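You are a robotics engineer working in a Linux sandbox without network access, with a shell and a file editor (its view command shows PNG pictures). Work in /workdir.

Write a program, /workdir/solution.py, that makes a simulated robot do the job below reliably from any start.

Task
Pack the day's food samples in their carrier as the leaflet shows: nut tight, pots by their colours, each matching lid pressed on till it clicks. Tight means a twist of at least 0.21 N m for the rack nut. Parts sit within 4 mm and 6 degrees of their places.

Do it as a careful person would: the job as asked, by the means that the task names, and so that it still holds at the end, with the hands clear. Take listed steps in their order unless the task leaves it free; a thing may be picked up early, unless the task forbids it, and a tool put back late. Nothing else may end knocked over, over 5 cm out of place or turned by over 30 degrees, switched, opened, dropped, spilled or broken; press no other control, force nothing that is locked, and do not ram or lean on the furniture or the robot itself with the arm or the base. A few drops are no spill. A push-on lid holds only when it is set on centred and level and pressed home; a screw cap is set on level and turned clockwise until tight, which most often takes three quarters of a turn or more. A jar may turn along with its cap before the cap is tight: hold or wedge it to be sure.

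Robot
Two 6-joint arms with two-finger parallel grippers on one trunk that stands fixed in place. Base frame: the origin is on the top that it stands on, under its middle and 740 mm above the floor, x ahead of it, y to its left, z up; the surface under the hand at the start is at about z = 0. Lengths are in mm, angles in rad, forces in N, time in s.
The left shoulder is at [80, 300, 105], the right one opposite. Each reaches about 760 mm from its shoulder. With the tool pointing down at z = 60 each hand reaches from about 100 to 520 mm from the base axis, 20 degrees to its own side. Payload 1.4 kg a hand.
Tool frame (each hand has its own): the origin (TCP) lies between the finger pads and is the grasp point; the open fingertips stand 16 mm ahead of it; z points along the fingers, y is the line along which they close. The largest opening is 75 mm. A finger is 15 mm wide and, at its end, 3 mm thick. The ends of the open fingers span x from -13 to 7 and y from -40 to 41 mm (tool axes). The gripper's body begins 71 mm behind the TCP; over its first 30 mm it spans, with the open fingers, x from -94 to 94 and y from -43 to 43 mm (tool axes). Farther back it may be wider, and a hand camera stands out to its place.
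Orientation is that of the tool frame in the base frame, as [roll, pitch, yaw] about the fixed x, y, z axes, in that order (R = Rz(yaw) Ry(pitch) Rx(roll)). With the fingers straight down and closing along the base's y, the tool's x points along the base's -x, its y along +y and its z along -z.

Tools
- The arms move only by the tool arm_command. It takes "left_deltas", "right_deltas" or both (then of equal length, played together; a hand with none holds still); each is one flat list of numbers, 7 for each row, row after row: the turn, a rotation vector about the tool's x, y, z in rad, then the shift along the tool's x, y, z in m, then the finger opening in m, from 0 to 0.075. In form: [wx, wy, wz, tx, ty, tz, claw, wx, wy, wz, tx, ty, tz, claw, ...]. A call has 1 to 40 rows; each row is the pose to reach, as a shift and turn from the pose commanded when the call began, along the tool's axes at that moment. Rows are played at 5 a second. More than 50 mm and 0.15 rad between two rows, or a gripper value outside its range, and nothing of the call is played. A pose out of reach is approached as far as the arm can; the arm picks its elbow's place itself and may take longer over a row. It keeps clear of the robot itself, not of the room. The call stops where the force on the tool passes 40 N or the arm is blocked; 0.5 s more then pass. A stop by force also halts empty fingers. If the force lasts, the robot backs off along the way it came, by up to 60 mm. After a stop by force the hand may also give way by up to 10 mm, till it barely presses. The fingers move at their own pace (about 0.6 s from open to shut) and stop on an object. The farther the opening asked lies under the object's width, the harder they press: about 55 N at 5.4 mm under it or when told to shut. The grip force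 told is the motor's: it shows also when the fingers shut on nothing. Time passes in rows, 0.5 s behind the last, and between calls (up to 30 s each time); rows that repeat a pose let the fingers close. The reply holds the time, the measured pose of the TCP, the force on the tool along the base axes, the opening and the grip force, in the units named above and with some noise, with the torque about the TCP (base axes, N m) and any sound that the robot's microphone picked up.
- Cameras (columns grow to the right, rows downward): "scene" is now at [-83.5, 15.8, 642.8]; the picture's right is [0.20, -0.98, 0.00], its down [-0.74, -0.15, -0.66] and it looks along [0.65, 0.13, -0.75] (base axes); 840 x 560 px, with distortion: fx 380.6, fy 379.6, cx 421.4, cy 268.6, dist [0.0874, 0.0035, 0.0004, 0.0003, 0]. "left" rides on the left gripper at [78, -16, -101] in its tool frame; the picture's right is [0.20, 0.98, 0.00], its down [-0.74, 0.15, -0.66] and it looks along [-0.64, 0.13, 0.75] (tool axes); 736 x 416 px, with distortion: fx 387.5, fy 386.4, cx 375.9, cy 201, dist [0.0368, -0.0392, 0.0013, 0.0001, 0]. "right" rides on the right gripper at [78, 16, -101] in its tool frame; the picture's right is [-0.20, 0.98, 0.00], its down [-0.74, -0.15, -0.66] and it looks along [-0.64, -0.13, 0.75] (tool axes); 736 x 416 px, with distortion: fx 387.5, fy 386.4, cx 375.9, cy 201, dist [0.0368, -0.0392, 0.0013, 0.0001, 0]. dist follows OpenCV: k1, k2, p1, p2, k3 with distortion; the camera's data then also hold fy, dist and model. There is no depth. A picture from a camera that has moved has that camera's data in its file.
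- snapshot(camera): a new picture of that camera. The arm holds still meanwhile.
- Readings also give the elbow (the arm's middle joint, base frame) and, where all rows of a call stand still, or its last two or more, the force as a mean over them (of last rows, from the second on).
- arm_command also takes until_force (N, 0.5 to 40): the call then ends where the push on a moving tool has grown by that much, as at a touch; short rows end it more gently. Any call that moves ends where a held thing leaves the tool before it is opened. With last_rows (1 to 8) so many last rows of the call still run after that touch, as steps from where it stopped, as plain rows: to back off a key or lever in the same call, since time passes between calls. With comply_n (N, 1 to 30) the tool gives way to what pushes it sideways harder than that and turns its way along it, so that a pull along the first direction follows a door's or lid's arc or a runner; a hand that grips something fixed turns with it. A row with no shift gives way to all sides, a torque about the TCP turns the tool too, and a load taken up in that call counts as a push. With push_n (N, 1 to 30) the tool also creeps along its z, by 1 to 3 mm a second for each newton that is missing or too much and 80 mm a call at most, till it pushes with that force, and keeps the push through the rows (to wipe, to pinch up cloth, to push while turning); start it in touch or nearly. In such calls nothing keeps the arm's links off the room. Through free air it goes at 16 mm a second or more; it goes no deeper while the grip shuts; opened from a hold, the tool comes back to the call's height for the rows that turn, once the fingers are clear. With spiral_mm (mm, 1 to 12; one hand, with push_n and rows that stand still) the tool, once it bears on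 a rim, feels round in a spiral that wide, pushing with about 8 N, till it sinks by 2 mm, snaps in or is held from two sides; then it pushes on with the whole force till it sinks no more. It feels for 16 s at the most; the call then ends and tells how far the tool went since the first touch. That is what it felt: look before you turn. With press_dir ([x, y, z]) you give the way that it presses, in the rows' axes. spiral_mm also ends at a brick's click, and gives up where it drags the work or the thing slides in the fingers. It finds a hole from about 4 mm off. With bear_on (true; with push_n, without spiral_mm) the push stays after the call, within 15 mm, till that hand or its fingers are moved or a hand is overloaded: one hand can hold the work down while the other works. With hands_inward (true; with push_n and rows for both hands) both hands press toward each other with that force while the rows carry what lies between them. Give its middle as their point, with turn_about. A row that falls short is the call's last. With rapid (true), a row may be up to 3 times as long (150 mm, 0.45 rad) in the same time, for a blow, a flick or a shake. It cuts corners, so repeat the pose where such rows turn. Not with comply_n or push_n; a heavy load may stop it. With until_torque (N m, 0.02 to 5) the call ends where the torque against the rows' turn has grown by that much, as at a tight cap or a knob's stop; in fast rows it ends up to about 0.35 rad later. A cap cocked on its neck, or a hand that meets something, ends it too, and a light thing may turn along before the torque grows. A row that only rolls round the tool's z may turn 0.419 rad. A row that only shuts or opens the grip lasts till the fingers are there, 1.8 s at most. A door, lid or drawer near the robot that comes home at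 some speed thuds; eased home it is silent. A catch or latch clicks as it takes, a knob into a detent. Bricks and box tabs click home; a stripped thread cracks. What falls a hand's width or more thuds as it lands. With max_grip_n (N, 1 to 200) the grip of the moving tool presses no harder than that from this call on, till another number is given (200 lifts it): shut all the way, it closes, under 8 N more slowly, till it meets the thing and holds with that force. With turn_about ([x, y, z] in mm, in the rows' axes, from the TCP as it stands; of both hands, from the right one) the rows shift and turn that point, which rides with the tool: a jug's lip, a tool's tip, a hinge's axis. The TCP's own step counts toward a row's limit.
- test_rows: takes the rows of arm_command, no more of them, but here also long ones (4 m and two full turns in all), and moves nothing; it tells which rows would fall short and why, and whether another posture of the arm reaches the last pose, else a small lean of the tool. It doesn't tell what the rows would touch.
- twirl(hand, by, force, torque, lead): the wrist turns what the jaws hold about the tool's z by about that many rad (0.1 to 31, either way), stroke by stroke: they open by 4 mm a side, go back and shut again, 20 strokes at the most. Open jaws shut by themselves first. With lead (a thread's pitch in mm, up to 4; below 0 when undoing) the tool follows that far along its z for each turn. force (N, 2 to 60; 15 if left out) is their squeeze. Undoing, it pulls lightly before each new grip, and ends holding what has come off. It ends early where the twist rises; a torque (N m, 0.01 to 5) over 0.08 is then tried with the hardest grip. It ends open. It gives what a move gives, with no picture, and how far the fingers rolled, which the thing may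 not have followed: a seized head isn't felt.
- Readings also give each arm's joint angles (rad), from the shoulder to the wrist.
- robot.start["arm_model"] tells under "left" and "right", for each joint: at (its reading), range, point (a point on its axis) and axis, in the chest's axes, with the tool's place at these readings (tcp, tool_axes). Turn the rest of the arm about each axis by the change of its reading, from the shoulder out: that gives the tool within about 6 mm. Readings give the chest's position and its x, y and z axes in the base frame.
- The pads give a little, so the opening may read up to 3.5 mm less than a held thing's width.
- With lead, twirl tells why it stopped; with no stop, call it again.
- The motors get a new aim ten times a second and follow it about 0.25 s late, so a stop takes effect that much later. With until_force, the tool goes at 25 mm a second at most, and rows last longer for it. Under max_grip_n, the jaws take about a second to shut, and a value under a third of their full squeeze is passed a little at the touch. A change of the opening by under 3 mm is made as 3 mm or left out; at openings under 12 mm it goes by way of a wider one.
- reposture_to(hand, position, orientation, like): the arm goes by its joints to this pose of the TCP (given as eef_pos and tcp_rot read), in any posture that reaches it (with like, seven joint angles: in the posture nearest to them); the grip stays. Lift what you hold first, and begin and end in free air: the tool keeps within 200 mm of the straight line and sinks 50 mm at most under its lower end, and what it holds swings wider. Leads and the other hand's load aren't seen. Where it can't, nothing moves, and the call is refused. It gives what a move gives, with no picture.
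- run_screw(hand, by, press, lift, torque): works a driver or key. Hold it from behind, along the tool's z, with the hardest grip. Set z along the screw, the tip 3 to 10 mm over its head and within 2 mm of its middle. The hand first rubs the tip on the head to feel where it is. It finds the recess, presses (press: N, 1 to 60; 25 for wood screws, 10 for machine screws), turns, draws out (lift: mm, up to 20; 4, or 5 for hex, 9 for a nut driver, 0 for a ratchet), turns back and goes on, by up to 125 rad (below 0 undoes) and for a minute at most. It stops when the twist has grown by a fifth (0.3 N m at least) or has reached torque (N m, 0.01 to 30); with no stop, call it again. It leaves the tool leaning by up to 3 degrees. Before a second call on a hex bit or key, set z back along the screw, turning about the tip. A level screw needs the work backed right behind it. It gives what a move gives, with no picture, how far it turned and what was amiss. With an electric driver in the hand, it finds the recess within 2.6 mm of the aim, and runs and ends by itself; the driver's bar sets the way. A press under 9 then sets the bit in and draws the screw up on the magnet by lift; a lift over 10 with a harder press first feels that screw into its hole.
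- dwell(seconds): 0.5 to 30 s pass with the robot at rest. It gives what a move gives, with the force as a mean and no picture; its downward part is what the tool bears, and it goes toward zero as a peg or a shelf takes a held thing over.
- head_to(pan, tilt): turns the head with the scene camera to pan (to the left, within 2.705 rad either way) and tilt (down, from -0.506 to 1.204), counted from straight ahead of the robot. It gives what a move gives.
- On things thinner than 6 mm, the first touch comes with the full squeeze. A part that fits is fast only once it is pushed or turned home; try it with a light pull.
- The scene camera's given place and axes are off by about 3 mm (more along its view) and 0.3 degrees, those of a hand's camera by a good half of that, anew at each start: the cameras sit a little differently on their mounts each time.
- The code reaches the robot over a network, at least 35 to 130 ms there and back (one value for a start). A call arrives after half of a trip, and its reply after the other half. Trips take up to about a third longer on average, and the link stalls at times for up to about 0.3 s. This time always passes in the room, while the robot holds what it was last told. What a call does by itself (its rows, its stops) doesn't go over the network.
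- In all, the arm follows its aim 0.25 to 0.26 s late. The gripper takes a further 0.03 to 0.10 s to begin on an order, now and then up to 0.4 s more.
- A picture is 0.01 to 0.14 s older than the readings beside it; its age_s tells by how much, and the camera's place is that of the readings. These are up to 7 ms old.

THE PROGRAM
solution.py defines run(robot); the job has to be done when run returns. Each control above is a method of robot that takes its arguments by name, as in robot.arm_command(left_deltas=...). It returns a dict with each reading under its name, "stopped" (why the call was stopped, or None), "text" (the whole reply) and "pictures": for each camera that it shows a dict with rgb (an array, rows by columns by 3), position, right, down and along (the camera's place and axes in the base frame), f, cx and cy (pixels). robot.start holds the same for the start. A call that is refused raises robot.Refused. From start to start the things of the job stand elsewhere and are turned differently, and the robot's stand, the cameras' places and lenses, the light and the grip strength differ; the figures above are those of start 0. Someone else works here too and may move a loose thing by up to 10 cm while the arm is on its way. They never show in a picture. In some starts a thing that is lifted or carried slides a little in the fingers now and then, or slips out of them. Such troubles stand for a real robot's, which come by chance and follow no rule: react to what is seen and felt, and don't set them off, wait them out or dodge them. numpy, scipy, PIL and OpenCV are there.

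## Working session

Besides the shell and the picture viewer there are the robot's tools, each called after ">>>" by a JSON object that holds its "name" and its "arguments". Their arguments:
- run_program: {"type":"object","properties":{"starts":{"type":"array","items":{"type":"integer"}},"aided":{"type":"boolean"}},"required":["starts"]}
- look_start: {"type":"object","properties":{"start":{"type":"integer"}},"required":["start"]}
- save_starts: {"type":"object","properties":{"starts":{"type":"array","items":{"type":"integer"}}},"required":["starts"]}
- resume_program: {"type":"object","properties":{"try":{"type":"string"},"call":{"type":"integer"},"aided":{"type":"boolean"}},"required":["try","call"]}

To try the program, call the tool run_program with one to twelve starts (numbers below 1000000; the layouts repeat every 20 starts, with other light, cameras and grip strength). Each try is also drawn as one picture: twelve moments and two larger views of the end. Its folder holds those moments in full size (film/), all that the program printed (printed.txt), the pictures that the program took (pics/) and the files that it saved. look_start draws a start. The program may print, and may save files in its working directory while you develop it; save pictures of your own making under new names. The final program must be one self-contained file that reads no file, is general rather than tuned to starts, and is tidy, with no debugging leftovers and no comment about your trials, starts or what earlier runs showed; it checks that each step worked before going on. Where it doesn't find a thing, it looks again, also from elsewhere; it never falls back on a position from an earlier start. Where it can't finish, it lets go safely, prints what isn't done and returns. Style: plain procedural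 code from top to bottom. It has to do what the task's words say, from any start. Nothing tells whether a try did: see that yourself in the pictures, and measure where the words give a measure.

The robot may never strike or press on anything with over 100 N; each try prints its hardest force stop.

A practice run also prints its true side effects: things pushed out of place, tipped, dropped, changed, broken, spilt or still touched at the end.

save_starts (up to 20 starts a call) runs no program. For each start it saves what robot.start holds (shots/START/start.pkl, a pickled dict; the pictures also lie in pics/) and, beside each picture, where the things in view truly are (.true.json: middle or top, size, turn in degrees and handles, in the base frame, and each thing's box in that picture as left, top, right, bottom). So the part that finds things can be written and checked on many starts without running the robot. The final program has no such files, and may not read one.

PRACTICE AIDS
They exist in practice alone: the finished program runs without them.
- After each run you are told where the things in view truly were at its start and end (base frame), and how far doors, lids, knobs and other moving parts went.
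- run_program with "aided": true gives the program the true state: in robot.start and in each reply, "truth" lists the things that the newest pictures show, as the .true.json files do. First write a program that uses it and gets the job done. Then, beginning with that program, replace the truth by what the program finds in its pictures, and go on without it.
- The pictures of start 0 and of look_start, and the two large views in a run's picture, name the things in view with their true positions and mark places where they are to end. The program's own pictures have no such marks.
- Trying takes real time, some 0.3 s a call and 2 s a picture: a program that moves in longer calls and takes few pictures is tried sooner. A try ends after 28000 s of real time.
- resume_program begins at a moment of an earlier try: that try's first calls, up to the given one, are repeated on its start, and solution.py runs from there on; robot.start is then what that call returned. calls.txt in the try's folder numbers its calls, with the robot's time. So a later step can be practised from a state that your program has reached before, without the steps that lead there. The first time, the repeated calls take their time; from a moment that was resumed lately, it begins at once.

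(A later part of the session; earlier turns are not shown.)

```bash
cd /workdir && cat src/a_head.py src/b_shapes.py src/c_filter.py
```

```text
"""Pack the day's food samples in their carrier.

The leaflet's order is followed: two cold packs, the rack, its nut, four pots, four lids.

The arms' readings are some millimetres and degrees off, so a Kalman filter holds the pose of every
thing and camera together with the errors of both arms.  Each picture corrects it, by matching the
known outlines of the things to the edges in the picture.  Every grasp and every setting down is
aimed from a fresh picture and checked in another.

Lengths are in mm, angles in rad.  Poses are 4x4 matrices; a thing's frame is at the middle of its foot.
"""
import itertools
from types import SimpleNamespace as Record

import cv2
import numpy as np
from scipy.linalg import block_diag
from scipy.spatial import ConvexHull
from scipy.spatial.transform import Rotation

DEG = np.pi / 180
UP = np.array([0.0, 0.0, 1.0])
inv = np.linalg.inv
norm = np.linalg.norm

# All that is known of the robot and the room; set_up() fills it.
world = Record()


class Setback(Exception):
    """A step didn't work; the text tells how."""


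# ------------------------------------------------------------------------------------------ poses

def pose(shift=(0, 0, 0), turn=(0, 0, 0)):
    """The pose, or poses, with this shift and rotation vector."""
    shift, turn = np.broadcast_arrays(np.asarray(shift, float), np.asarray(turn, float))
    T = np.zeros(shift.shape[:-1] + (4, 4))
    T[..., :3, :3] = Rotation.from_rotvec(np.array(turn).reshape(-1, 3)).as_matrix().reshape(turn.shape + (3,))
    T[..., :3, 3] = shift
    T[..., 3, 3] = 1
    return T


def pose_of(position, rotation):
    return pose(position, Rotation.from_matrix(rotation).as_rotvec())


def nudge(twist):
    return pose(twist[..., :3], twist[..., 3:])


def twist_of(T):
    return np.concatenate([T[..., :3, 3], Rotation.from_matrix(T[..., :3, :3]).as_rotvec()], -1)


def apply(T, points):
    """Points moved by one pose or by each of several."""
    return np.asarray(points, float) @ np.swapaxes(T[..., :3, :3], -1, -2) + T[..., None, :3, 3]


def adjoint(T):
    """Carries a twist given in the frame T over to the frame that T is given in."""
    R = T[:3, :3]
    return np.block([[R, np.cross(T[:3, 3], R.T).T], [np.zeros((3, 3)), R]])


def unit(v):
    v = np.asarray(v, float)
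    return v / np.maximum(norm(v, axis=-1, keepdims=True), 1e-9)


def yaw_of(T):
    return np.arctan2(T[1, 0], T[0, 0])


def tilt_of(T):
    return np.arccos(np.clip(T[2, 2], -1, 1))


def wrap(angle, period=2 * np.pi):
    return (angle + period / 2) % period - period / 2


# ----------------------------------------------------------------------------------------- shapes

# The corner of the carrier (signs of x and y) that bears each colour's label.
CORNERS = {'red': (-1, 1), 'blue': (1, 1), 'green': (-1, -1), 'yellow': (1, -1)}
HOLE_X, HOLE_Y = 46.1, 40.1
PIN_X, PIN_TOP, STUD_TOP = 89.2, 63.7, 105.0
FLOOR_TOP, WALL_TOP = 10.0, 50.0
HALF_WIDTH = {'tray': 110.0, 'carrier': 95.0, 'pack': 25.0, 'rack': 67.5, 'nut': 14.0, 'pot': 22.8, 'lid': 25.05}
REST_HEIGHT = {'tray': 0.0, 'carrier': 0.0, 'pack': 4.0, 'rack': 12.0, 'nut': 4.0, 'pot': 4.0, 'lid': 4.0}
# The turn after which a thing looks the same again; round things have none.
SYMMETRY = {'tray': np.pi, 'carrier': 2 * np.pi, 'pack': np.pi, 'rack': np.pi}

# How the colour steps across an outline, from outside to inside; 'any' takes every step.
STEPS = {'any': (0, 0, 0), 'light': (1, 1, 1), 'dark': (-1, -1, -1), 'ice': (-.8, .1, .7),
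         'red': (1, -.5, -.5), 'green': (-.5, 1, -.5), 'blue': (-.7, -.1, .8), 'yellow': (.5, .5, -1)}
STEP_NAMES = list(STEPS)
STEP_WEIGHTS = unit(list(STEPS.values()))
HUES = {'red': 4 * DEG, 'yellow': 49 * DEG, 'green': 128 * DEG, 'blue': -138 * DEG, 'ice': -159 * DEG,
        'food': 52 * DEG}


def outline_points(points, along, outward, step):
    """Rows of an outline: the point, the way along the outline, the way out of it, the colour step."""
    points, along, outward = np.broadcast_arrays(points, unit(along), np.asarray(outward, float))
    return np.c_[points, along, outward, np.full(len(points), STEP_NAMES.index(step))]


def line(a, b, outward, step, count):
    way = np.subtract(b, a)
    return outline_points(a + way * (np.arange(count)[:, None] + .5) / count, way, outward, step)


def rectangle(xs, ys, z, step, count_x, count_y):
    (x0, x1), (y0, y1) = sorted(xs), sorted(ys)
    return np.vstack([line((x0, y0, z), (x1, y0, z), (0, -1, 0), step, count_x),
                      line((x0, y1, z), (x1, y1, z), (0, 1, 0), step, count_x),
                      line((x0, y0, z), (x0, y1, z), (-1, 0, 0), step, count_y),
                      line((x1, y0, z), (x1, y1, z), (1, 0, 0), step, count_y)])


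def circle(centre, radius, step, count, near=None, far=None, outward=None):
    """A level circle: all of it, or only the half near to a point, or the half far from it."""
    angle = np.arange(count) * 2 * np.pi / count
    spoke = np.c_[np.cos(angle), np.sin(angle), np.zeros(count)]
    rows = outline_points(centre + radius * spoke, np.cross(UP, spoke), spoke if outward is None else outward, step)
    for eye, side in ((near, 1), (far, -1)):
        if eye is not None:
            rows = rows[side * np.sum(unit(eye[:2] - rows[:, :2]) * spoke[:, :2], 1) > .15]
    return rows


def flanks(x, radius, z0, z1, step, count, eye):
    """The two straight sides of an upright cylinder, as seen from eye."""
    middle = np.arctan2(eye[1], eye[0] - x)
    half = np.arccos(min(1, radius / max(np.hypot(eye[1], eye[0] - x), 1)))
    spokes = [np.array([np.cos(a), np.sin(a), 0]) for a in (middle - half, middle + half)]
    return np.vstack([line((x, 0, z0) + radius * s, (x, 0, z1) + radius * s, s, step, count) for s in spokes])


def carrier_outline(eye):
    parts = [rectangle((a * 80.3, a * 98.2), (b * 52.3, b * 94.2), 50.3, colour, 4, 9)
             for colour, (a, b) in CORNERS.items()]
    for a in (-1, 1):
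        parts += [line((a * 100, -50, 50.3), (a * 100, 50, 50.3), (a, 0, 0), 'any', 8),
                  line((a * 77.5, -50, 50.3), (a * 77.5, 50, 50.3), (-a, 0, 0), 'any', 8),
                  line((-75, a * 95, 25), (75, a * 95, 25), (0, a, 0), 'any', 10),
                  line((-75, a * 86, 25), (75, a * 86, 25), (0, -a, 0), 'any', 10),
                  line((a * 58.3, -11, 21), (a * 58.3, 11, 21), (-a, 0, 0), 'any', 3),
                  flanks(a * PIN_X, 4, 52, 62, 'any', 3, eye),
                  circle((a * PIN_X, 0, 50.3), 4, 'any', 8, near=eye),
                  circle((a * PIN_X, 0, PIN_TOP), 3, 'any', 8, far=eye)]
    return parts + [flanks(0, 4, 20, 102, 'any', 12, eye), circle((0, 0, STUD_TOP), 3, 'any', 10, far=eye),
                    circle((0, 0, FLOOR_TOP), 4, 'any', 10, near=eye)]


def pack_outline(eye):
    parts = [rectangle((x - 4, x + 4), (-18, 18), 22, 'light', 1, 7) for x in (-60.2, 0, 60.2)]
    rounding = 5.3
    for side, half, length, count in (((0, 1, 0), 25, 70, 18), ((0, -1, 0), 25, 70, 18),
                                      ((1, 0, 0), 76, 19, 6), ((-1, 0, 0), 76, 19, 6)):
        along = np.cross(UP, side)
        axis = np.multiply(side, half - rounding) + UP * (22 - rounding if eye @ side < half else rounding)
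        outward = unit(np.cross(along, eye - axis))
        outward *= np.sign(outward @ side)
        middle = axis + rounding * outward
        parts.append(line(middle - length * along, middle + length * along, outward, 'ice', count))
    return parts


def finger_outline(width):
    parts = []
    for side in (-1, 1):
        for a, b, outward, count in (((6, 3.36, 12), (6, 6.89, -8), (0, 1, 0), 10),
                                     ((6, 10.29, -18), (6, 20.34, -42), (0, 1, 0), 10),
                                     ((-17.75, .05, 2), (-52.33, 2.4, -36), (-1, -1, 0), 16),
                                     ((5, .9, 16.87), (5, 1.7, 16.87), (0, 0, 1), 2)):
            ends = (np.array([a, b]) + (0, width / 2, 0)) * (1, side, 1)
            parts.append(line(*ends, np.multiply(outward, (1, side, 1)), 'dark', count))
    return parts


def outline(thing, eye):
    """The edges that a thing shows to an eye at this place of the thing's own frame."""
    colour, close = thing.colour, norm(eye) < 400
    if thing.kind == 'carrier':
        parts = carrier_outline(eye)
    elif thing.kind == 'fingers':
        parts = finger_outline(thing.parent.width)
    elif thing.kind == 'pack':
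        parts = pack_outline(eye)
    elif thing.kind == 'tray':
        parts = [line((a * 110, -130, z), (a * 110, 130, z), (a, 0, 0), 'dark', 24)
                 for a in (-1, 1) for z in [2 if a * eye[0] > 110 else 9]]
        parts += [line((-95, a * 145, z), (95, a * 145, z), (0, a, 0), 'dark', 18)
                  for a in (-1, 1) for z in [2 if a * eye[1] > 145 else 9]]
    elif thing.kind == 'rack':
        parts = [circle((a * HOLE_X, b * HOLE_Y, 4.4), 23.5, 'any', 24) for a, b in CORNERS.values()]
        parts += [circle((a * PIN_X, 0, 4.4), 4.7, 'any', 8) for a in (-1, 1)]
        parts += [rectangle((-100, 100), (-67.5, 67.5), 4.4, 'any', 20, 14), circle((0, 0, 41), 10.9, 'any', 16),
                  circle((0, 0, 41), 4.6, 'dark', 10), circle((0, 0, 4.4), 10.9, 'dark', 16, near=eye),
                  flanks(0, 10.9, 6, 38, 'dark', 5, eye)]
    elif thing.kind == 'pot':
        parts = [circle((0, 0, 62.2), 21, 'yellow', 36, far=eye), flanks(0, 22.8, 39, 53, colour, 3, eye),
                 circle((0, 0, 38.3), 22.8, colour, 36, near=eye, outward=-UP),
                 circle((0, 0, 56), 22.8, colour if close else 'any', 36, near=eye, outward=UP)]
        if close:
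            parts += [circle((0, 0, 66), 22.5, 'any', 28, far=eye),
                      circle((0, 0, 0), 20.2, 'any', 28, near=eye, outward=-UP)]
        else:
            parts += [circle((0, 0, 64), 21, 'yellow', 36, near=eye)]
    elif thing.kind == 'lid':
        parts = [circle((0, 0, 12), 25.05, colour, 48, far=eye), circle((0, 0, 12), 25.05, 'any', 36, near=eye),
                 circle((0, 0, 0), 25.05, colour if close else 'any', 48, near=eye, outward=-UP),
                 flanks(0, 25.05, 2, 10, colour, 2, eye)]
    else:
        parts = [circle((0, 0, 14), 14, 'any', 36), circle((0, 0, 14), 4.1, 'dark', 12),
                 circle((0, 0, 0), 14, 'dark', 36, near=eye, outward=-UP)]
    rows = np.vstack(parts)
    rows[:, 3:6] *= np.sign(np.sum(np.cross(rows[:, 3:6], rows[:, 6:9]) * (eye - rows[:, :3]), 1))[:, None]
    return rows


def patches(thing, eye):
    """Points of a thing whose hue is known, and those hues."""
    if thing.kind == 'carrier':
        spots = [((a * x, b * y, 50.3), colour) for colour, (a, b) in CORNERS.items()
                 for x, y in ((89, 58), (85, 73), (93, 73), (89, 88))]
    elif thing.kind == 'pack':
        spots = [((x, y, 22), 'ice') for x in (-69, -45, -15, 15, 45, 69) for y in (-14, 14)]
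    elif thing.kind == 'lid':
        spots = [((*spot[:2], 12), thing.colour) for spot in circle((0, 0, 0), 18, 'any', 12)]
    elif thing.kind == 'pot':
        spots = [(spot[:3], thing.colour) for spot in circle((0, 0, 46), 22.8, 'any', 20, near=eye)]
        spots += [(spot[:3], 'food') for spot in circle((0, 0, 62.2), 12, 'any', 6)]
    else:
        spots = []
    return np.array([spot for spot, _ in spots]).reshape(-1, 3), np.array([HUES[hue] for _, hue in spots])


def solid(points):
    """The convex hull of these points."""
    hull = ConvexHull(np.array(list(points), float))
    return Record(planes=np.unique(hull.equations.round(6), axis=0), corners=hull.points,
                  faces=hull.points[hull.simplices])


def skin(solids):
    """Points all over the surface of solids, some 6 mm apart."""
    points = []
    for face in np.vstack([part.faces for part in solids]):
        n = int(norm(face - np.roll(face, 1, 0), axis=1).max() / 5) + 1
        points.append(np.array([(i, j, n - i - j) for i in range(n + 1) for j in range(n + 1 - i)]) / n @ face)
    points = np.vstack(points)
    return np.vstack([points[np.unique(points // 6, axis=0, return_index=True)[1]]] + [part.corners for part in solids])


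def block(xs, ys, zs):
    return solid(itertools.product(xs, ys, zs))


def drum(radius, z0, z1, x=0):
    return solid(np.vstack([circle((x, 0, z), radius * 1.02, 'any', 12)[:, :3] for z in (z0, z1)]))


SOLIDS = {
    'tray': [block((a * 106, a * 110), (-145, 145), (0, 10)) for a in (-1, 1)]
            + [block((-110, 110), (a * 141, a * 145), (0, 10)) for a in (-1, 1)],
    'carrier': [block((a * 77.5, a * 100), (-95, 95), (0, WALL_TOP)) for a in (-1, 1)]
               + [block((-78, 78), (a * 86, a * 95), (0, 25)) for a in (-1, 1)]
               + [drum(4, WALL_TOP, PIN_TOP, a * PIN_X) for a in (-1, 1)]
               + [drum(4, 0, STUD_TOP), block((-100, 100), (-95, 95), (0, FLOOR_TOP))],
    'pack': [solid(point for x, y, z in ((76, 25, (4, 18)), (72, 21, (0, 22)))
                   for point in itertools.product((-x, x), (-y, y), z))],
    'rack': [block((-100, 100), (-67.5, 67.5), (0, 4.4)), drum(10.9, 0, 41)],
    'nut': [drum(14, 0, 14)],
    'pot': [drum(21, 0, 62.2)],
    'lid': [drum(25.05, 0, 12)],
}

# Cuts through a finger, from its tip up: tool z, the span in x, the span in y outward from the pad.
FINGER_CUTS = ((16.5, (-5.4, 5.4), (0, 2.6)), (-12, (-31, 6), (0, 7.8)), (-52, (-67, 6.5), (0, 24.5)),
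               (-64, (-78, 7), (0, 24.5)))
FINGER_SOLIDS = [solid((x, y, z) for z, xs, ys in pair for x in xs for y in ys)
                 for pair in zip(FINGER_CUTS, FINGER_CUTS[1:])]
# The gripper's rail, its motor and the camera on its stalk: spans in the tool's x, y and z.
HAND_BLOCKS = (((-94, 8), (-62, 62), (-100, -64)), ((-80, -8), (-36, 36), (-200, -100)),
               ((8, 60), (-24, 24), (-135, -95)), ((60, 96), (-36, 36), (-135, -84)))
HAND_SOLIDS = [block(*spans) for spans in HAND_BLOCKS]
FINGER_SKIN, HAND_SKIN = skin(FINGER_SOLIDS), skin(HAND_SOLIDS)


# ------------------------------------------------------------------------------------- kinematics

JOINT_AXES = np.array([(0, 0, 1), (0, 1, 0), (0, 1, 0), (0, 1, 0), (1, 0, 0), (0, 0, 1)], float)
# How far each joint trails its command through friction.
LAGS = np.array([6.5, 17, 14, 12, 13, 13]) * 1e-3
LINK_MASSES = np.array([0, .7, 1.2, .9, .4, .8, .3])


def chain(arm, q):
    """The poses of the six joints and of the tool, in the frame of the arm's foot."""
    steps = pose(arm.links, np.vstack([JOINT_AXES * np.asarray(q)[:, None], (0, 0, 0)]))
    return np.array(list(itertools.accumulate(steps, np.matmul)))


def joints_for(arm, T):
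    """The joint angles that put the tool at T (in the frame of the arm's foot); NaN if out of reach."""
    upper, fore, wrist = arm.links[2:5, 2]
    R = T[..., :3, :3]
    x, y, z = np.moveaxis(T[..., :3, 3] - R @ arm.links[6], -1, 0)
    swing = np.arctan2(y, x)
    cos, sin = np.cos(swing)[..., None], np.sin(swing)[..., None]
    ahead, across = cos * R[..., 0, :] + sin * R[..., 1, :], cos * R[..., 1, :] - sin * R[..., 0, :]
    pitch = np.arctan2(ahead[..., 2], R[..., 2, 2]) % (2 * np.pi)
    out = np.hypot(x, y) - arm.links[1, 0] - wrist * np.sin(pitch)
    high = z - arm.links[1, 2] - wrist * np.cos(pitch)
    bend = (out ** 2 + high ** 2 - upper ** 2 - fore ** 2) / (2 * upper * fore)
    elbow = np.arccos(np.where(np.abs(bend) < 1, bend, np.nan))
    shoulder = np.arctan2(out, high) - np.arctan2(fore * np.sin(elbow), upper + fore * np.cos(elbow))
    return np.stack([swing, shoulder, elbow, pitch - shoulder - elbow, -np.arcsin(across[..., 2]),
                     np.arctan2(across[..., 0], across[..., 1])], -1)


def joint_twists(links):
    """How each joint moves what it carries, as twists in the frame that the links are given in."""
    axes = np.einsum('jab,jb->ja', links[:6, :3, :3], JOINT_AXES)
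    return np.vstack([np.cross(links[:6, :3, 3], axes).T, axes.T])


def weight_torques(arm, q, masses):
    """The torques (N m) on the joints from masses (kg) at the joints and at the tool."""
    links = chain(arm, q)
    places, axes = links[:, :3, 3], joint_twists(links)[3:].T
    moments = np.cross(places[None] - places[:6, None], -9.8e-3 * UP) * masses[:, None]
    return np.einsum('jmk,jk,jm->j', moments, axes, np.triu(np.ones((6, 7))))


def error_terms(arm, q, play):
    """How the true joint angles differ from those read: by an offset, play in the gears, bending and drift."""
    return np.hstack([np.eye(6), np.diag(play), np.diag(weight_torques(arm, q, LINK_MASSES)), np.eye(6)])


# ----------------------------------------------------------------------------------------- filter

DRIFT = 1.2e-3


def add_unknowns(sigmas):
    first = len(world.cov)
    world.cov = block_diag(world.cov, np.diag(np.square(sigmas)))
    return slice(first, len(world.cov))


def spread(mm, degrees):
    """Standard deviations of a twist; each part is one number, or three for x, y and z."""
    return np.r_[np.broadcast_to(mm, 3), np.broadcast_to(degrees, 3) * DEG]


def add_frame(kind, parent, T, sigmas, **more):
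    """A frame whose pose on its parent is unknown by a twist of the given spread."""
    frame = Record(kind=kind, parent=parent, T=T, columns=add_unknowns(sigmas), **more)
    world.frames.append(frame)
    return frame


def locate(frame):
    """A frame's pose in the room, and the twist by which each unknown moves it."""
    if frame is None:
        return np.eye(4), np.zeros((6, len(world.cov)))
    T, slopes = locate(frame.parent)
    if frame.kind == 'hand':
        terms = error_terms(frame, frame.q, frame.play)
        links = T @ chain(frame, frame.q + terms @ frame.errors)
        slopes[:, frame.columns] += joint_twists(links) @ terms
        return links[6], slopes
    T = T @ frame.T
    slopes[:, frame.columns] += adjoint(T)
    return T, slopes


def where(frame):
    return locate(frame)[0]


def relate(frame, viewer):
    """A frame's pose in another, and the twist in its own axes by which each unknown moves it there."""
    (T, slopes), (V, viewer_slopes) = locate(frame), locate(viewer)
    return inv(V) @ T, adjoint(inv(T)) @ (slopes - viewer_slopes)


def correct(frame, viewer, T, information, pull=np.zeros(6)):
    """Take in a measured pose T of a frame in another, with the information and the rest of pull about T."""
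    taken = np.zeros(len(world.cov))
    for _ in range(3):
        now, H = relate(frame, viewer)
        gain = world.cov @ H.T @ inv(np.eye(6) + information @ H @ world.cov @ H.T)
        total = gain @ (pull + information @ (H @ taken - twist_of(inv(T) @ now)))
        for other in world.frames:
            other.T = other.T @ nudge((total - taken)[other.columns])
        for arm in world.arms:
            arm.errors += (total - taken)[arm.columns]
        taken = total
    cov = world.cov - gain @ information @ H @ world.cov
    world.cov = (cov + cov.T) / 2


def assume(frame, parent, T, sigmas):
    """Take in that a frame is at T on another, within the given spread."""
    correct(frame, parent, T, np.diag(1 / np.square(sigmas)))


def loosen(frame, sigmas):
    """Allow that a frame has moved by about this much."""
    world.cov[frame.columns, frame.columns] += np.diag(np.square(sigmas))


def attach(thing, parent):
    """From now on the thing moves with this parent: a hand, another thing, or None for the room."""
    thing.T, H = relate(thing, parent)
    change = np.eye(len(world.cov))
    change[thing.columns] = H
    world.cov = change @ world.cov @ change.T
    thing.parent = parent


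def note_joints(arm, q):
    """Take in new joint readings; the farther the arm has gone, the more of its drift is new."""
    kept = np.exp(-norm(q - arm.q) / .6 - np.abs(q - arm.q) / .3)
    drift = slice(arm.columns.stop - 6, arm.columns.stop)
    arm.errors[-6:] *= kept
    world.cov[drift] *= kept[:, None]
    world.cov[:, drift] *= kept
    world.cov[drift, drift] += np.diag(DRIFT ** 2 * (1 - kept ** 2))
    arm.q = q


def read_pose(reply, name):
    return pose(reply[name + '_eef_pos'], Rotation.from_euler('xyz', reply[name + '_tcp_rot']).as_rotvec())


def camera_pose(picture):
    return pose_of(picture['position'], np.transpose([picture['right'], picture['down'], picture['along']]))


def add_arm(start, name):
    """An arm's record: its build from the robot's own model, its unknown errors and its camera."""
    model = {key: np.array(value, float) for key, value in start['arm_model'][name].items()}
    used = np.ptp(model['range'], axis=1) > 0
    points, axes = model['point'][used] + start['chest position'], model['axis'][used]
    tool = pose_of(model['tcp'] + start['chest position'], model['tool_axes'].T)
    wrist = points[5] + axes[5] * ((points[4] - points[5]) @ axes[5])
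    foot = pose(points[0] * (1, 1, 0))
    links = np.array([(0, 0, 0), (norm((points[1] - points[0])[:2]), 0, points[1, 2]),
                      UP * norm(points[2] - points[1]), UP * norm(points[3] - points[2]),
                      UP * norm(wrist - points[3]), (0, 0, 0), -apply(inv(tool), [wrist])[0]])
    arm = Record(kind='hand', name=name, foot=foot, links=links, errors=np.zeros(24), play=np.zeros(6),
                 parent=add_frame('foot', None, foot, spread((5, 5, 3), (.8, .8, 2))), held=None,
                 width=start[name + '_width'], opening=75.0, side=np.sign(foot[1, 3]))
    arm.columns = add_unknowns(np.r_[np.full(6, 3 * DEG), np.full(6, 1.5e-3), np.full(6, 1.5e-3), np.full(6, DRIFT)])
    arm.errors[6:12] = -1.5e-3
    home = joints_for(arm, inv(foot) @ tool)
    signs = np.sign(np.sum(joint_twists(chain(arm, home))[3:].T * axes, 1))
    arm.limits = np.sort(home[:, None] + signs[:, None] * (model['range'][used] - model['at'][used, None]), 1)
    arm.q = joints_for(arm, inv(foot) @ read_pose(start, name))
    arm.command = arm.q.copy()
    arm.mount = inv(read_pose(start, name)) @ camera_pose(start['pictures'][name])
    arm.camera = add_frame('camera', arm, arm.mount, spread((1.5, 1.5, 2), .2), name=name)
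    arm.fingers = add_frame('fingers', arm, np.eye(4), np.zeros(6), name='fingers', colour=None)
    arm.trim, arm.tracked = np.array([0, -6e-3, -2e-3, 0, 0, 0]), False
    arm.solids = [drum(46, -20, length + 30) for length in links[2:5, 2]]
    return arm


def add_thing(kind, name, colour=None):
    thing = add_frame(kind, None, np.eye(4), np.zeros(6), name=name, colour=colour, found=False)
    world.things.append(thing)
    return thing


def set_up(robot):
    vars(world).clear()
    vars(world).update(robot=robot, cov=np.zeros((0, 0)), frames=[], things=[], random=np.random.default_rng(0))
    world.left, world.right = world.arms = [add_arm(robot.start, name) for name in ('left', 'right')]
    world.head = add_frame('head', None, camera_pose(robot.start['pictures']['scene']), np.zeros(6))
    world.scene = add_frame('camera', world.head, np.eye(4), spread((2.5, 2.5, 4), .3), name='scene')
    world.carrier, world.rack = add_thing('carrier', 'carrier'), add_thing('rack', 'rack')
    world.packs = [add_thing('pack', f'cold pack {number}') for number in (1, 2)]
    world.pots = {colour: add_thing('pot', f'{colour} pot', colour) for colour in CORNERS}
    world.lids = {colour: add_thing('lid', f'{colour} lid', colour) for colour in CORNERS}
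    world.nut, world.tray = add_thing('nut', 'nut'), add_thing('tray', 'pot tray')
```

```bash
cd /workdir && cat src/d_vision.py src/e_move.py
```

```text
# ----------------------------------------------------------------------------------------- seeing

def bodies(skip=()):
    """All that is known to take up room, as pairs of a pose and the solids in its frame."""
    return [(where(thing), SOLIDS[thing.kind]) for thing in world.things
            if thing.found and not any(thing is other for other in skip)]


def arm_bodies(arm):
    links = where(arm.parent) @ chain(arm, arm.q + error_terms(arm, arm.q, arm.play) @ arm.errors)
    fingers = [links[6] @ np.diag([1, side, 1, 1]) @ pose((0, arm.width / 2, 0)) for side in (-1, 1)]
    return ([(T, FINGER_SOLIDS) for T in fingers] + [(links[6], HAND_SOLIDS)]
            + [(T, [part]) for T, part in zip(links[1:4], arm.solids)])


def hidden(points, eye, blockers, margin):
    """Which points lie behind one of the bodies, as seen from eye."""
    behind = np.zeros(len(points), bool)
    for T, solids in blockers:
        local = np.c_[np.vstack([points, eye]), np.ones(len(points) + 1)] @ inv(T).T
        for part in solids:
            outside = local @ part.planes.T - margin
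            here, there = outside[:-1], outside[-1]
            if there.max() > 0:
                fall = here - there
                crossing = here / np.where(np.abs(fall) < 1e-9, 1e-9, fall)
                enters = np.where(fall >= 0, crossing, 0).max(1)
                behind |= np.maximum(enters, 0) < np.where(fall < 0, crossing, 1).min(1)
    return behind


def develop(camera, picture):
    """A picture made ready for matching."""
    image = cv2.GaussianBlur(np.float32(picture['rgb']), (0, 0), .7)
    soft = cv2.GaussianBlur(image, (0, 0), 1)
    chroma = soft @ np.exp(2j * np.pi * np.arange(3) / 3) / (soft.mean(2) + 8)
    slopes = np.stack([cv2.Sobel(image, -1, *order, scale=1 / 8) for order in ((1, 0), (0, 1))], -1)
    return Record(camera=camera, lens=picture, image=image, chroma=chroma, slopes=slopes, maps={},
                  arms=[body for arm in world.arms for body in arm_bodies(arm)])


def project(view, points):
    """Pixels of points given in the camera's frame; those behind the camera land far outside."""
    lens = view.lens
    depth = np.maximum(points[..., 2], 1)
    x, y = points[..., 0] / depth, points[..., 1] / depth
    k1, k2, p1, p2, k3 = lens.get('dist', np.zeros(5))
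    r = np.minimum(x * x + y * y, 2.5)
    gain = 1 + r * (k1 + r * (k2 + r * k3))
    return np.stack([lens['cx'] + lens['f'] * (x * gain + 2 * p1 * x * y + p2 * (r + 2 * x * x)),
                     lens['cy'] + lens.get('fy', lens['f']) * (y * gain + p1 * (r + 2 * y * y) + 2 * p2 * x * y)], -1)


def project_edges(view, T, edges):
    """Pixels and outward normals of an outline, for one pose in the camera's frame or for many."""
    pixels = project(view, apply(T, edges[:, :3]))
    along = unit(project(view, apply(T, edges[:, :3] + .3 * edges[:, 3:6])) - pixels)
    return pixels, np.stack([along[..., 1], -along[..., 0]], -1)


def pixel_slopes(view, T, points):
    """How the pixels of points move with a twist of their frame."""
    small = np.diag(spread(.1, .05))
    moved = project(view, apply(T @ nudge(small), points)) - project(view, apply(T, points))
    return np.moveaxis(moved, 0, -1) / np.diag(small)


def look_up(picture, pixels):
    column = np.clip(pixels[..., 0] + .5, 0, picture.shape[1] - 1).astype(int)
    return picture[np.clip(pixels[..., 1] + .5, 0, picture.shape[0] - 1).astype(int), column]


def in_sight(view, thing, T, points):
    """Which points of a thing at T in the camera's frame show in the picture."""
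    eye = where(view.camera)
    local = apply(T, points)
    pixels = project(view, local)
    seen = (local[:, 2] > 20) & np.all((pixels > 4) & (pixels < np.subtract(view.image.shape[1::-1], 5)), 1)
    if thing.kind in SOLIDS:
        for blockers, margin in ((view.arms, 1.5), (bodies([thing]), 1), ([(eye @ T, SOLIDS[thing.kind])], -1.2)):
            seen[seen] = ~hidden(apply(eye, local[seen]), eye[:3, 3], blockers, margin)
    return seen


def visible_outline(view, thing, T):
    """The edges of a thing that should show, and their share of all that face the camera."""
    edges = outline(thing, inv(T)[:3, 3])
    seen = in_sight(view, thing, T, edges[:, :3])
    return edges[seen], seen.mean()


def edge_map(view, step, blur):
    """Strength and direction of one kind of colour step in each pixel, as complex numbers, spread out."""
    if (step, blur) not in view.maps:
        if (step, 0) not in view.maps:
            slope = view.slopes[..., 0] + 1j * view.slopes[..., 1]
            if STEP_NAMES[step] == 'any':
                sharp = (slope ** 2).sum(2) / ((np.abs(slope) ** 2).sum(2) + 50)
            else:
                slope = -slope @ STEP_WEIGHTS[step]
                sharp = slope / np.sqrt(np.abs(slope) ** 2 + 25)
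            sharp[[0, -1]] = sharp[:, [0, -1]] = 0
            view.maps[step, 0] = np.float32(np.dstack([sharp.real, sharp.imag]))
        view.maps[step, blur] = cv2.GaussianBlur(view.maps[step, 0], (0, 0), blur).view(np.complex64)[..., 0]
    return view.maps[step, blur]


def edge_scores(view, poses, edges, blur):
    """How well an outline lies on the picture's edges at each of many poses, to within about blur pixels."""
    pixels, normals = project_edges(view, poses, edges)
    facing = normals[..., 0] - 1j * normals[..., 1]
    blur = 2 ** (round(2 * np.log2(np.clip(blur, .7, 16))) / 2)
    total = np.zeros(len(poses))
    for step in np.unique(edges[:, 9]).astype(int):
        some = edges[:, 9] == step
        power = 2 if STEP_NAMES[step] == 'any' else 1
        total += (look_up(edge_map(view, step, blur), pixels[:, some]) * facing[:, some] ** power).real.sum(1)
    return total / len(edges)


def hue_matches(view, T, points, hues):
    chroma = look_up(view.chroma, project(view, apply(T, points)))
    return (np.abs(chroma) > .13) & (np.abs(wrap(np.angle(chroma) - hues)) < np.where(hues == HUES['food'], .65, .4))


def nearest_edges(view, pixels, normals, steps, reach):
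    """For each pixel, how far along its normal the best edge within reach lies, and whether there is one."""
    offsets = np.arange(-reach - 1, reach + 1.1, .5)
    along = normals[:, None, ::-1] * (1, -1)
    line_pixels = pixels[:, None] + offsets[:, None] * normals[:, None]
    profile = np.mean([cv2.remap(view.image, np.float32(line_pixels + side * along), None, cv2.INTER_LINEAR,
                                 borderMode=cv2.BORDER_REPLICATE) for side in (-1, 0, 1)], 0)
    change = profile[:, :-2] - profile[:, 2:]
    weights = STEP_WEIGHTS[steps.astype(int)]
    strength = np.where(weights.any(1)[:, None], np.einsum('nsk,nk->ns', change, weights), norm(change, axis=2))
    before, here, after, offsets = strength[:, :-2], strength[:, 1:-1], strength[:, 2:], offsets[2:-2]
    merit = np.sqrt(np.maximum(here, 0)) * np.exp(-(offsets / reach) ** 2)
    merit *= (here >= before) & (here > after) & (here > 4)
    best = np.arange(len(pixels)), merit.argmax(1)
    shift = .25 * (before - after)[best] / np.minimum((before - 2 * here + after)[best], -1e-6)
    return offsets[best[1]] + np.clip(shift, -.5, .5), merit[best] > 0


def rough_scores(view, poses, edges, spots, blur):
    """How well a thing's outline and hues agree with the picture at each of many poses."""
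    scores = blur * edge_scores(view, poses, edges[::len(edges) // 90 + 1], blur)
    return scores + .5 * hue_matches(view, poses, *spots).mean(1) if len(spots[1]) else scores


def pixel_scatter(view, T, points, cov):
    slopes = pixel_slopes(view, T, points)
    return np.sqrt(np.einsum('nak,kl,nal->', slopes, cov, slopes) / len(points) / 2)


def visible_patches(view, thing, T):
    points, hues = patches(thing, inv(T)[:3, 3])
    seen = in_sight(view, thing, T, points)
    return points[seen], hues[seen]


def rough_twist(view, thing, T, edges, cov):
    """The twist within cov that lays an outline best on the picture, by ever narrower random draws."""
    scatter = pixel_scatter(view, T, edges[:, :3], cov)
    values, vectors = np.linalg.eigh(cov)
    root = vectors * np.sqrt(np.maximum(values, 0))
    best, size, spots = np.zeros((1, 6)), 1.2, visible_patches(view, thing, T)
    while size * scatter > 1.5:
        count = int(np.clip(8 * (size * scatter) ** 2, 300, 6000))
        draws = np.vstack([best, best[np.arange(count) % len(best)] + size * world.random.normal(size=(count, 6))])
        scores = rough_scores(view, T @ nudge(draws @ root.T), edges, spots, np.clip(size * scatter / 5, 1, 8))
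        best = draws[np.argsort(-scores * np.exp(-np.sum(draws ** 2, 1) / 120))[:10]]
        size *= .4
    return root @ best[0]


def match(view, thing, T, cov):
    """Fit a thing's outline to a picture, near the pose T in the camera's frame; None if too little shows."""
    edges, share = visible_outline(view, thing, T)
    if len(edges) < 14:
        return None
    twist = rough_twist(view, thing, T, edges, cov)
    for turn, reach in enumerate((4, 3, 3, 2, 2, 2)):
        at = T @ nudge(twist)
        if turn % 3 == 0:
            edges, share = visible_outline(view, thing, at)
        if len(edges) < 14:
            return None
        pixels, normals = project_edges(view, at, edges)
        misses, exists = nearest_edges(view, pixels, normals, edges[:, 9], reach)
        slopes = np.einsum('na,nak->nk', normals, pixel_slopes(view, at, edges[:, :3]))
        weights = exists / (1 + (misses / (.3 * reach)) ** 2) ** (1 if reach > 2 else 2)
        weights *= 4 * min(1, 16 / max(weights.sum(), 1))
        information, pull = (slopes.T * weights) @ slopes, (slopes.T * weights) @ misses
        twist = np.linalg.solve(np.eye(6) + cov @ information, cov @ (pull + information @ twist))
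    points, hues = visible_patches(view, thing, at)
    right = hue_matches(view, at, points, hues)
    coloured = min([right[hues == hue].mean() for hue in set(hues) if np.sum(hues == hue) > 2] + [.5])
    merit = np.mean(exists & (np.abs(misses) < .9)) * (.5 + coloured)
    return Record(T=at, twist=twist, information=information, pull=pull, share=share, merit=merit)


def likely_poses(view, thing, middle, radius):
    """The few upright poses in the room, within radius of a point, where a picture most suggests a thing."""
    eye = where(view.camera)
    pitch = 7 if thing.kind in SYMMETRY else 3
    places = np.mgrid[90:600:pitch, -500:500:pitch, 0:1].reshape(3, -1).T + UP * REST_HEIGHT[thing.kind]
    places = places[norm(places[:, :2] - middle[:2], axis=1) < radius]
    pixels = project(view, apply(inv(eye), places))
    places = places[np.all((pixels > 0) & (pixels < view.image.shape[1::-1]), 1)]
    if not len(places):
        return []
    sight = eye[:3, 3] - places
    if thing.kind in SYMMETRY:
        yaws = np.arange(0, SYMMETRY[thing.kind], (2 if thing.kind == 'tray' else 6) * DEG)[:, None]
        local_eye = np.array([1, 1, 5e3])
    else:
        yaws = [np.arctan2(sight[:, 1], sight[:, 0])]
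        local_eye = np.array([np.median(norm(sight[:, :2], axis=1)), 0, sight[0, 2]])
    edges, spots = outline(thing, local_eye), patches(thing, local_eye)
    blur = max(1, .45 * pitch * view.lens['f'] / np.median(norm(sight, axis=1)))
    poses, scores = [], []
    for yaw in yaws:
        some = pose(places, yaw[:, None] * UP)
        if len(spots[1]):
            some = some[hue_matches(view, inv(eye) @ some, *spots).mean(1) > .3]
        poses.append(some)
        scores.append(rough_scores(view, inv(eye) @ some, edges, spots, blur))
    poses = np.concatenate(poses)[np.argsort(-np.concatenate(scores))[:4000]]
    for other in world.things:
        if other.found and other is not thing and other.parent is None and 'tray' not in (thing.kind, other.kind):
            apart = norm(poses[:, :2, 3] - where(other)[:2, 3], axis=1)
            poses = poses[apart > .75 * (HALF_WIDTH[thing.kind] + HALF_WIDTH[other.kind])]
    best = []
    while len(poses) and len(best) < 6:
        best.append(poses[0])
        poses = poses[norm(poses[:, :2, 3] - poses[0, :2, 3], axis=1) > 14]
    return best


def search(view, thing, middle=(0, 0), radius=1e3):
    """Look for a thing whose place isn't known, and take it in if it shows clearly."""
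    sigmas = spread((3, 3, 1.5), (1, 1, 3))
    fits = [match(view, thing, inv(where(view.camera)) @ T, np.diag(sigmas ** 2))
            for T in likely_poses(view, thing, middle, radius)]
    fits = [fit for fit in fits if fit and fit.share > .45 and fit.merit > .55]
    if fits:
        fit = max(fits, key=lambda fit: fit.merit * fit.share ** .3)
        seen_at = where(view.camera) @ fit.T
        thing.parent, thing.found = None, True
        thing.T = pose((*seen_at[:2, 3], REST_HEIGHT[thing.kind]), UP * yaw_of(seen_at))
        world.cov[thing.columns] = world.cov[:, thing.columns] = 0
        loosen(thing, spread((20, 20, .5), (.3, .3, 10)))
        correct(thing, view.camera, fit.T, fit.information, fit.pull)
    return bool(fits)


def agrees(thing, fit):
    return fit is not None and fit.share > .2 and fit.merit > (.5 if thing.kind == 'pot' else .6)


def follow(view, thing):
    """Correct the filter from how a thing shows near its known place: True, False if it isn't there, None if hidden."""
    T, H = relate(thing, view.camera)
    cov = H @ world.cov @ H.T
    edges, share = visible_outline(view, thing, T)
    if share < .25 or len(edges) < 14:
        return None
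    if thing.kind not in ('carrier', 'fingers') and pixel_scatter(view, T, edges[:, :3], cov) > 20:
        return None
    fit = match(view, thing, T, cov + np.diag(spread(.4, .2) ** 2))
    if (not agrees(thing, fit) or fit.merit < .75) and thing.kind != 'fingers':
        wider = match(view, thing, T, cov + np.diag(spread((5, 5, 3), (3, 3, 4)) ** 2))
        if agrees(thing, wider) and (fit is None or wider.merit > fit.merit + .08):
            fit = wider
    if not agrees(thing, fit):
        return False
    surprise = fit.twist @ np.linalg.solve(np.eye(6) + fit.information @ cov, fit.information @ fit.twist)
    if surprise > 30 and thing.kind != 'fingers':
        world.cov[thing.columns, thing.columns] += np.outer(fit.twist, fit.twist) + np.diag(spread(.3, .1) ** 2)
    correct(thing, view.camera, fit.T, fit.information, fit.pull)
    return True


def look(camera):
    """Take a picture and correct the filter from all known things in it; view.shows tells which were there."""
    view = develop(camera, world.robot.snapshot(camera=camera.name)['pictures'][camera.name])
    if camera is not world.scene and camera.parent.held is None and camera.parent.width > 70:
        follow(view, camera.parent.fingers)
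    view.shows = {}
    for thing in world.things:
        if thing.found:
            view.shows[thing.name] = follow(view, thing)
            view.arms = [body for arm in world.arms for body in arm_bodies(arm)]
    return view


# ----------------------------------------------------------------------------------------- moving

# Where a descent begins, beside its line: so the joints that it doesn't use always come from one side.
SIDESTEP = np.array([.015, -.03, 0, 0, .03, .03])
RUN_UP = 24.0


def tool_pose(point, heading, lean):
    """The tool at a point with its camera behind it as seen along heading, and its tips leaning that way."""
    heading, lean = np.asarray(heading, float)[..., None], np.asarray(lean, float)[..., None]
    return pose(point, heading * UP) @ pose(turn=(np.pi - lean) * (0, 1, 0))


def heading_of(T):
    return np.arctan2(-T[..., 0, 1], T[..., 1, 1])


def spoke(angle):
    return np.stack([np.cos(angle), np.sin(angle), np.zeros_like(angle)], -1)


def bearing(arm, point):
    """The direction and the distance of a point from the arm's foot."""
    x, y = point[:2] - arm.foot[:2, 3]
    return np.arctan2(y, x), np.hypot(x, y)


def raised(T, height):
    return pose(np.multiply.outer(height, UP)) @ T


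def readings_for(arm, T):
    """The joint readings at which the tool truly is at T, or at each of several poses."""
    true = joints_for(arm, inv(where(arm.parent)) @ T)
    last = np.nan_to_num(true.reshape(-1, 6)[-1])
    return true - error_terms(arm, last, arm.play) @ arm.errors


def slack(arm, q):
    """The least distance of the joints from their limits; negative where they can't take these angles."""
    return np.nan_to_num(np.minimum(q - arm.limits[:, 0], arm.limits[:, 1] - q).min(-1), nan=-1)


def within_reach(arm, poses):
    """Tool poses tipped outward as little as the joints need, and by how much; inf where no tipping helps."""
    tips = np.arange(0, 41, 2) * DEG
    axes = unit(np.cross(poses[:, :3, 3] - arm.foot[:3, 3], UP))
    tipped = pose(poses[:, None, :3, 3], axes[:, None] * tips[:, None])
    tipped[..., :3, :3] = tipped[..., :3, :3] @ poses[:, None, :3, :3]
    fits = slack(arm, readings_for(arm, tipped)) > .05
    first = fits.argmax(1)
    return tipped[np.arange(len(poses)), first], np.where(fits.any(1), tips[first], np.inf)


def joint_path(arm, poses):
    poses, tips = within_reach(arm, poses)
    if np.isinf(tips).any():
        raise Setback('out of reach')
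    return readings_for(arm, poses)


def note_reply(reply):
    for arm in world.arms:
        note_joints(arm, joints_for(arm, inv(arm.foot) @ read_pose(reply, arm.name)))
        arm.width = reply[arm.name + '_width']
    return reply


def in_steps(arm, q, waypoints, mm, rad):
    """Joint angles from q through the waypoints, so close that the tool moves at most mm and rad between two."""
    rows = []
    for goal in waypoints:
        tools = np.array([chain(arm, between)[6] for between in np.linspace(q, goal, 4)])
        steps = twist_of(inv(tools[:-1]) @ tools[1:])
        count = 3 * max(norm(steps[:, :3], axis=1).max() / mm, norm(steps[:, 3:], axis=1).max() / rad)
        rows += list(np.linspace(q, goal, int(count) + 2)[1:])
        q = goal
    return rows


def play(arm, commands, **options):
    """Play joint commands as rows of the tool's pose, till they end or the robot stops."""
    commands = in_steps(arm, arm.command, np.clip(commands, *(arm.limits + (.005, -.005)).T), 47, .14)
    while True:
        some, commands = commands[:40], commands[40:]
        rows = twist_of(inv(chain(arm, arm.command)[6]) @ np.array([chain(arm, q)[6] for q in some]))
        rows = np.c_[rows[:, 3:], rows[:, :3] / 1e3, np.full(len(rows), arm.opening / 1e3)]
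        reply = note_reply(world.robot.arm_command(**{arm.name + '_deltas': rows.ravel().tolist()}, **options))
        arm.command = some[-1]
        if reply['stopped'] or 'out of reach' in reply['text']:
            lose_track(arm)
            return reply
        if not commands:
            return reply


def lose_track(arm):
    """The robot has changed the commanded pose by itself; it lies near the one read."""
    arm.command, arm.tracked = arm.q.copy(), False


def take_command(arm, q):
    """Set the commanded pose outright, in free air, so that it is known again."""
    T = arm.foot @ chain(arm, q)[6]
    note_reply(world.robot.reposture_to(hand=arm.name, position=T[:3, 3].tolist(),
                                        orientation=Rotation.from_matrix(T[:3, :3]).as_euler('xyz').tolist()))
    arm.command, arm.tracked = q.copy(), True


def drive(arm, waypoints, **options):
    """Go through joint waypoints, a row each at least, leading each joint by as much as friction makes it trail."""
    commands, way, anchor = [], np.zeros(6), arm.q
    for row in in_steps(arm, arm.q, waypoints, 35, .11):
        moves = np.abs(row - anchor) > 2.5e-3
        way, anchor = np.where(moves, np.sign(row - anchor), way), np.where(moves, row, anchor)
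        commands.append(row + arm.trim + way * LAGS)
    arm.play = np.where(way == 0, arm.play, way)
    reply = play(arm, commands + [commands[-1]] * 2 + [waypoints[-1] + arm.trim], **options)
    if reply['stopped'] and not options:
        raise Setback(reply['stopped'])
    return reply


def shift_up(arm, height):
    """Go straight up, or down."""
    drive(arm, joint_path(arm, raised(where(arm), np.linspace(0, height, int(abs(height) / 10) + 2)[1:])))


def come_down(arm, T, clear, last):
    """Lower the tool steadily to the height last over T, from a run-up over the height where all is still clear.

    Small steps make the joints stick and jump, but such a descent comes out the same each time.
    """
    now, top = where(arm), clear + RUN_UP
    rise = raised(now, np.arange(10, T[2, 3] + top - now[2, 3], 10))
    heights = np.r_[top, np.linspace(top, last, int((top - last) / 4) + 2)]
    path = joint_path(arm, np.concatenate([rise, raised(T, heights)]))
    path[len(rise):] += np.clip((heights - top) / (.8 * RUN_UP) + 1, 0, 1)[:, None] * SIDESTEP
    drive(arm, path)
    return path[-1]


def rehearse(arm, aim, clear, last, tolerance, check):
    """Come down in free air and look, till the tool gets to where aim() wants it; learn from each miss."""
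    for gain in (1, .8, .6, .5, .5):
        goal = come_down(arm, aim(), clear, last)
        arm.trim = np.clip(arm.trim + gain * np.clip(goal - arm.q, -.02, .02), -.04, .04)
        check()
        miss = where(arm)[:3, 3] - raised(aim(), last)[:3, 3]
        if norm(miss * (1, 1, .4)) < tolerance:
            return


def set_fingers(arm, opening, squeeze=200):
    arm.opening = opening
    play(arm, [arm.command] * 4, max_grip_n=squeeze)
```

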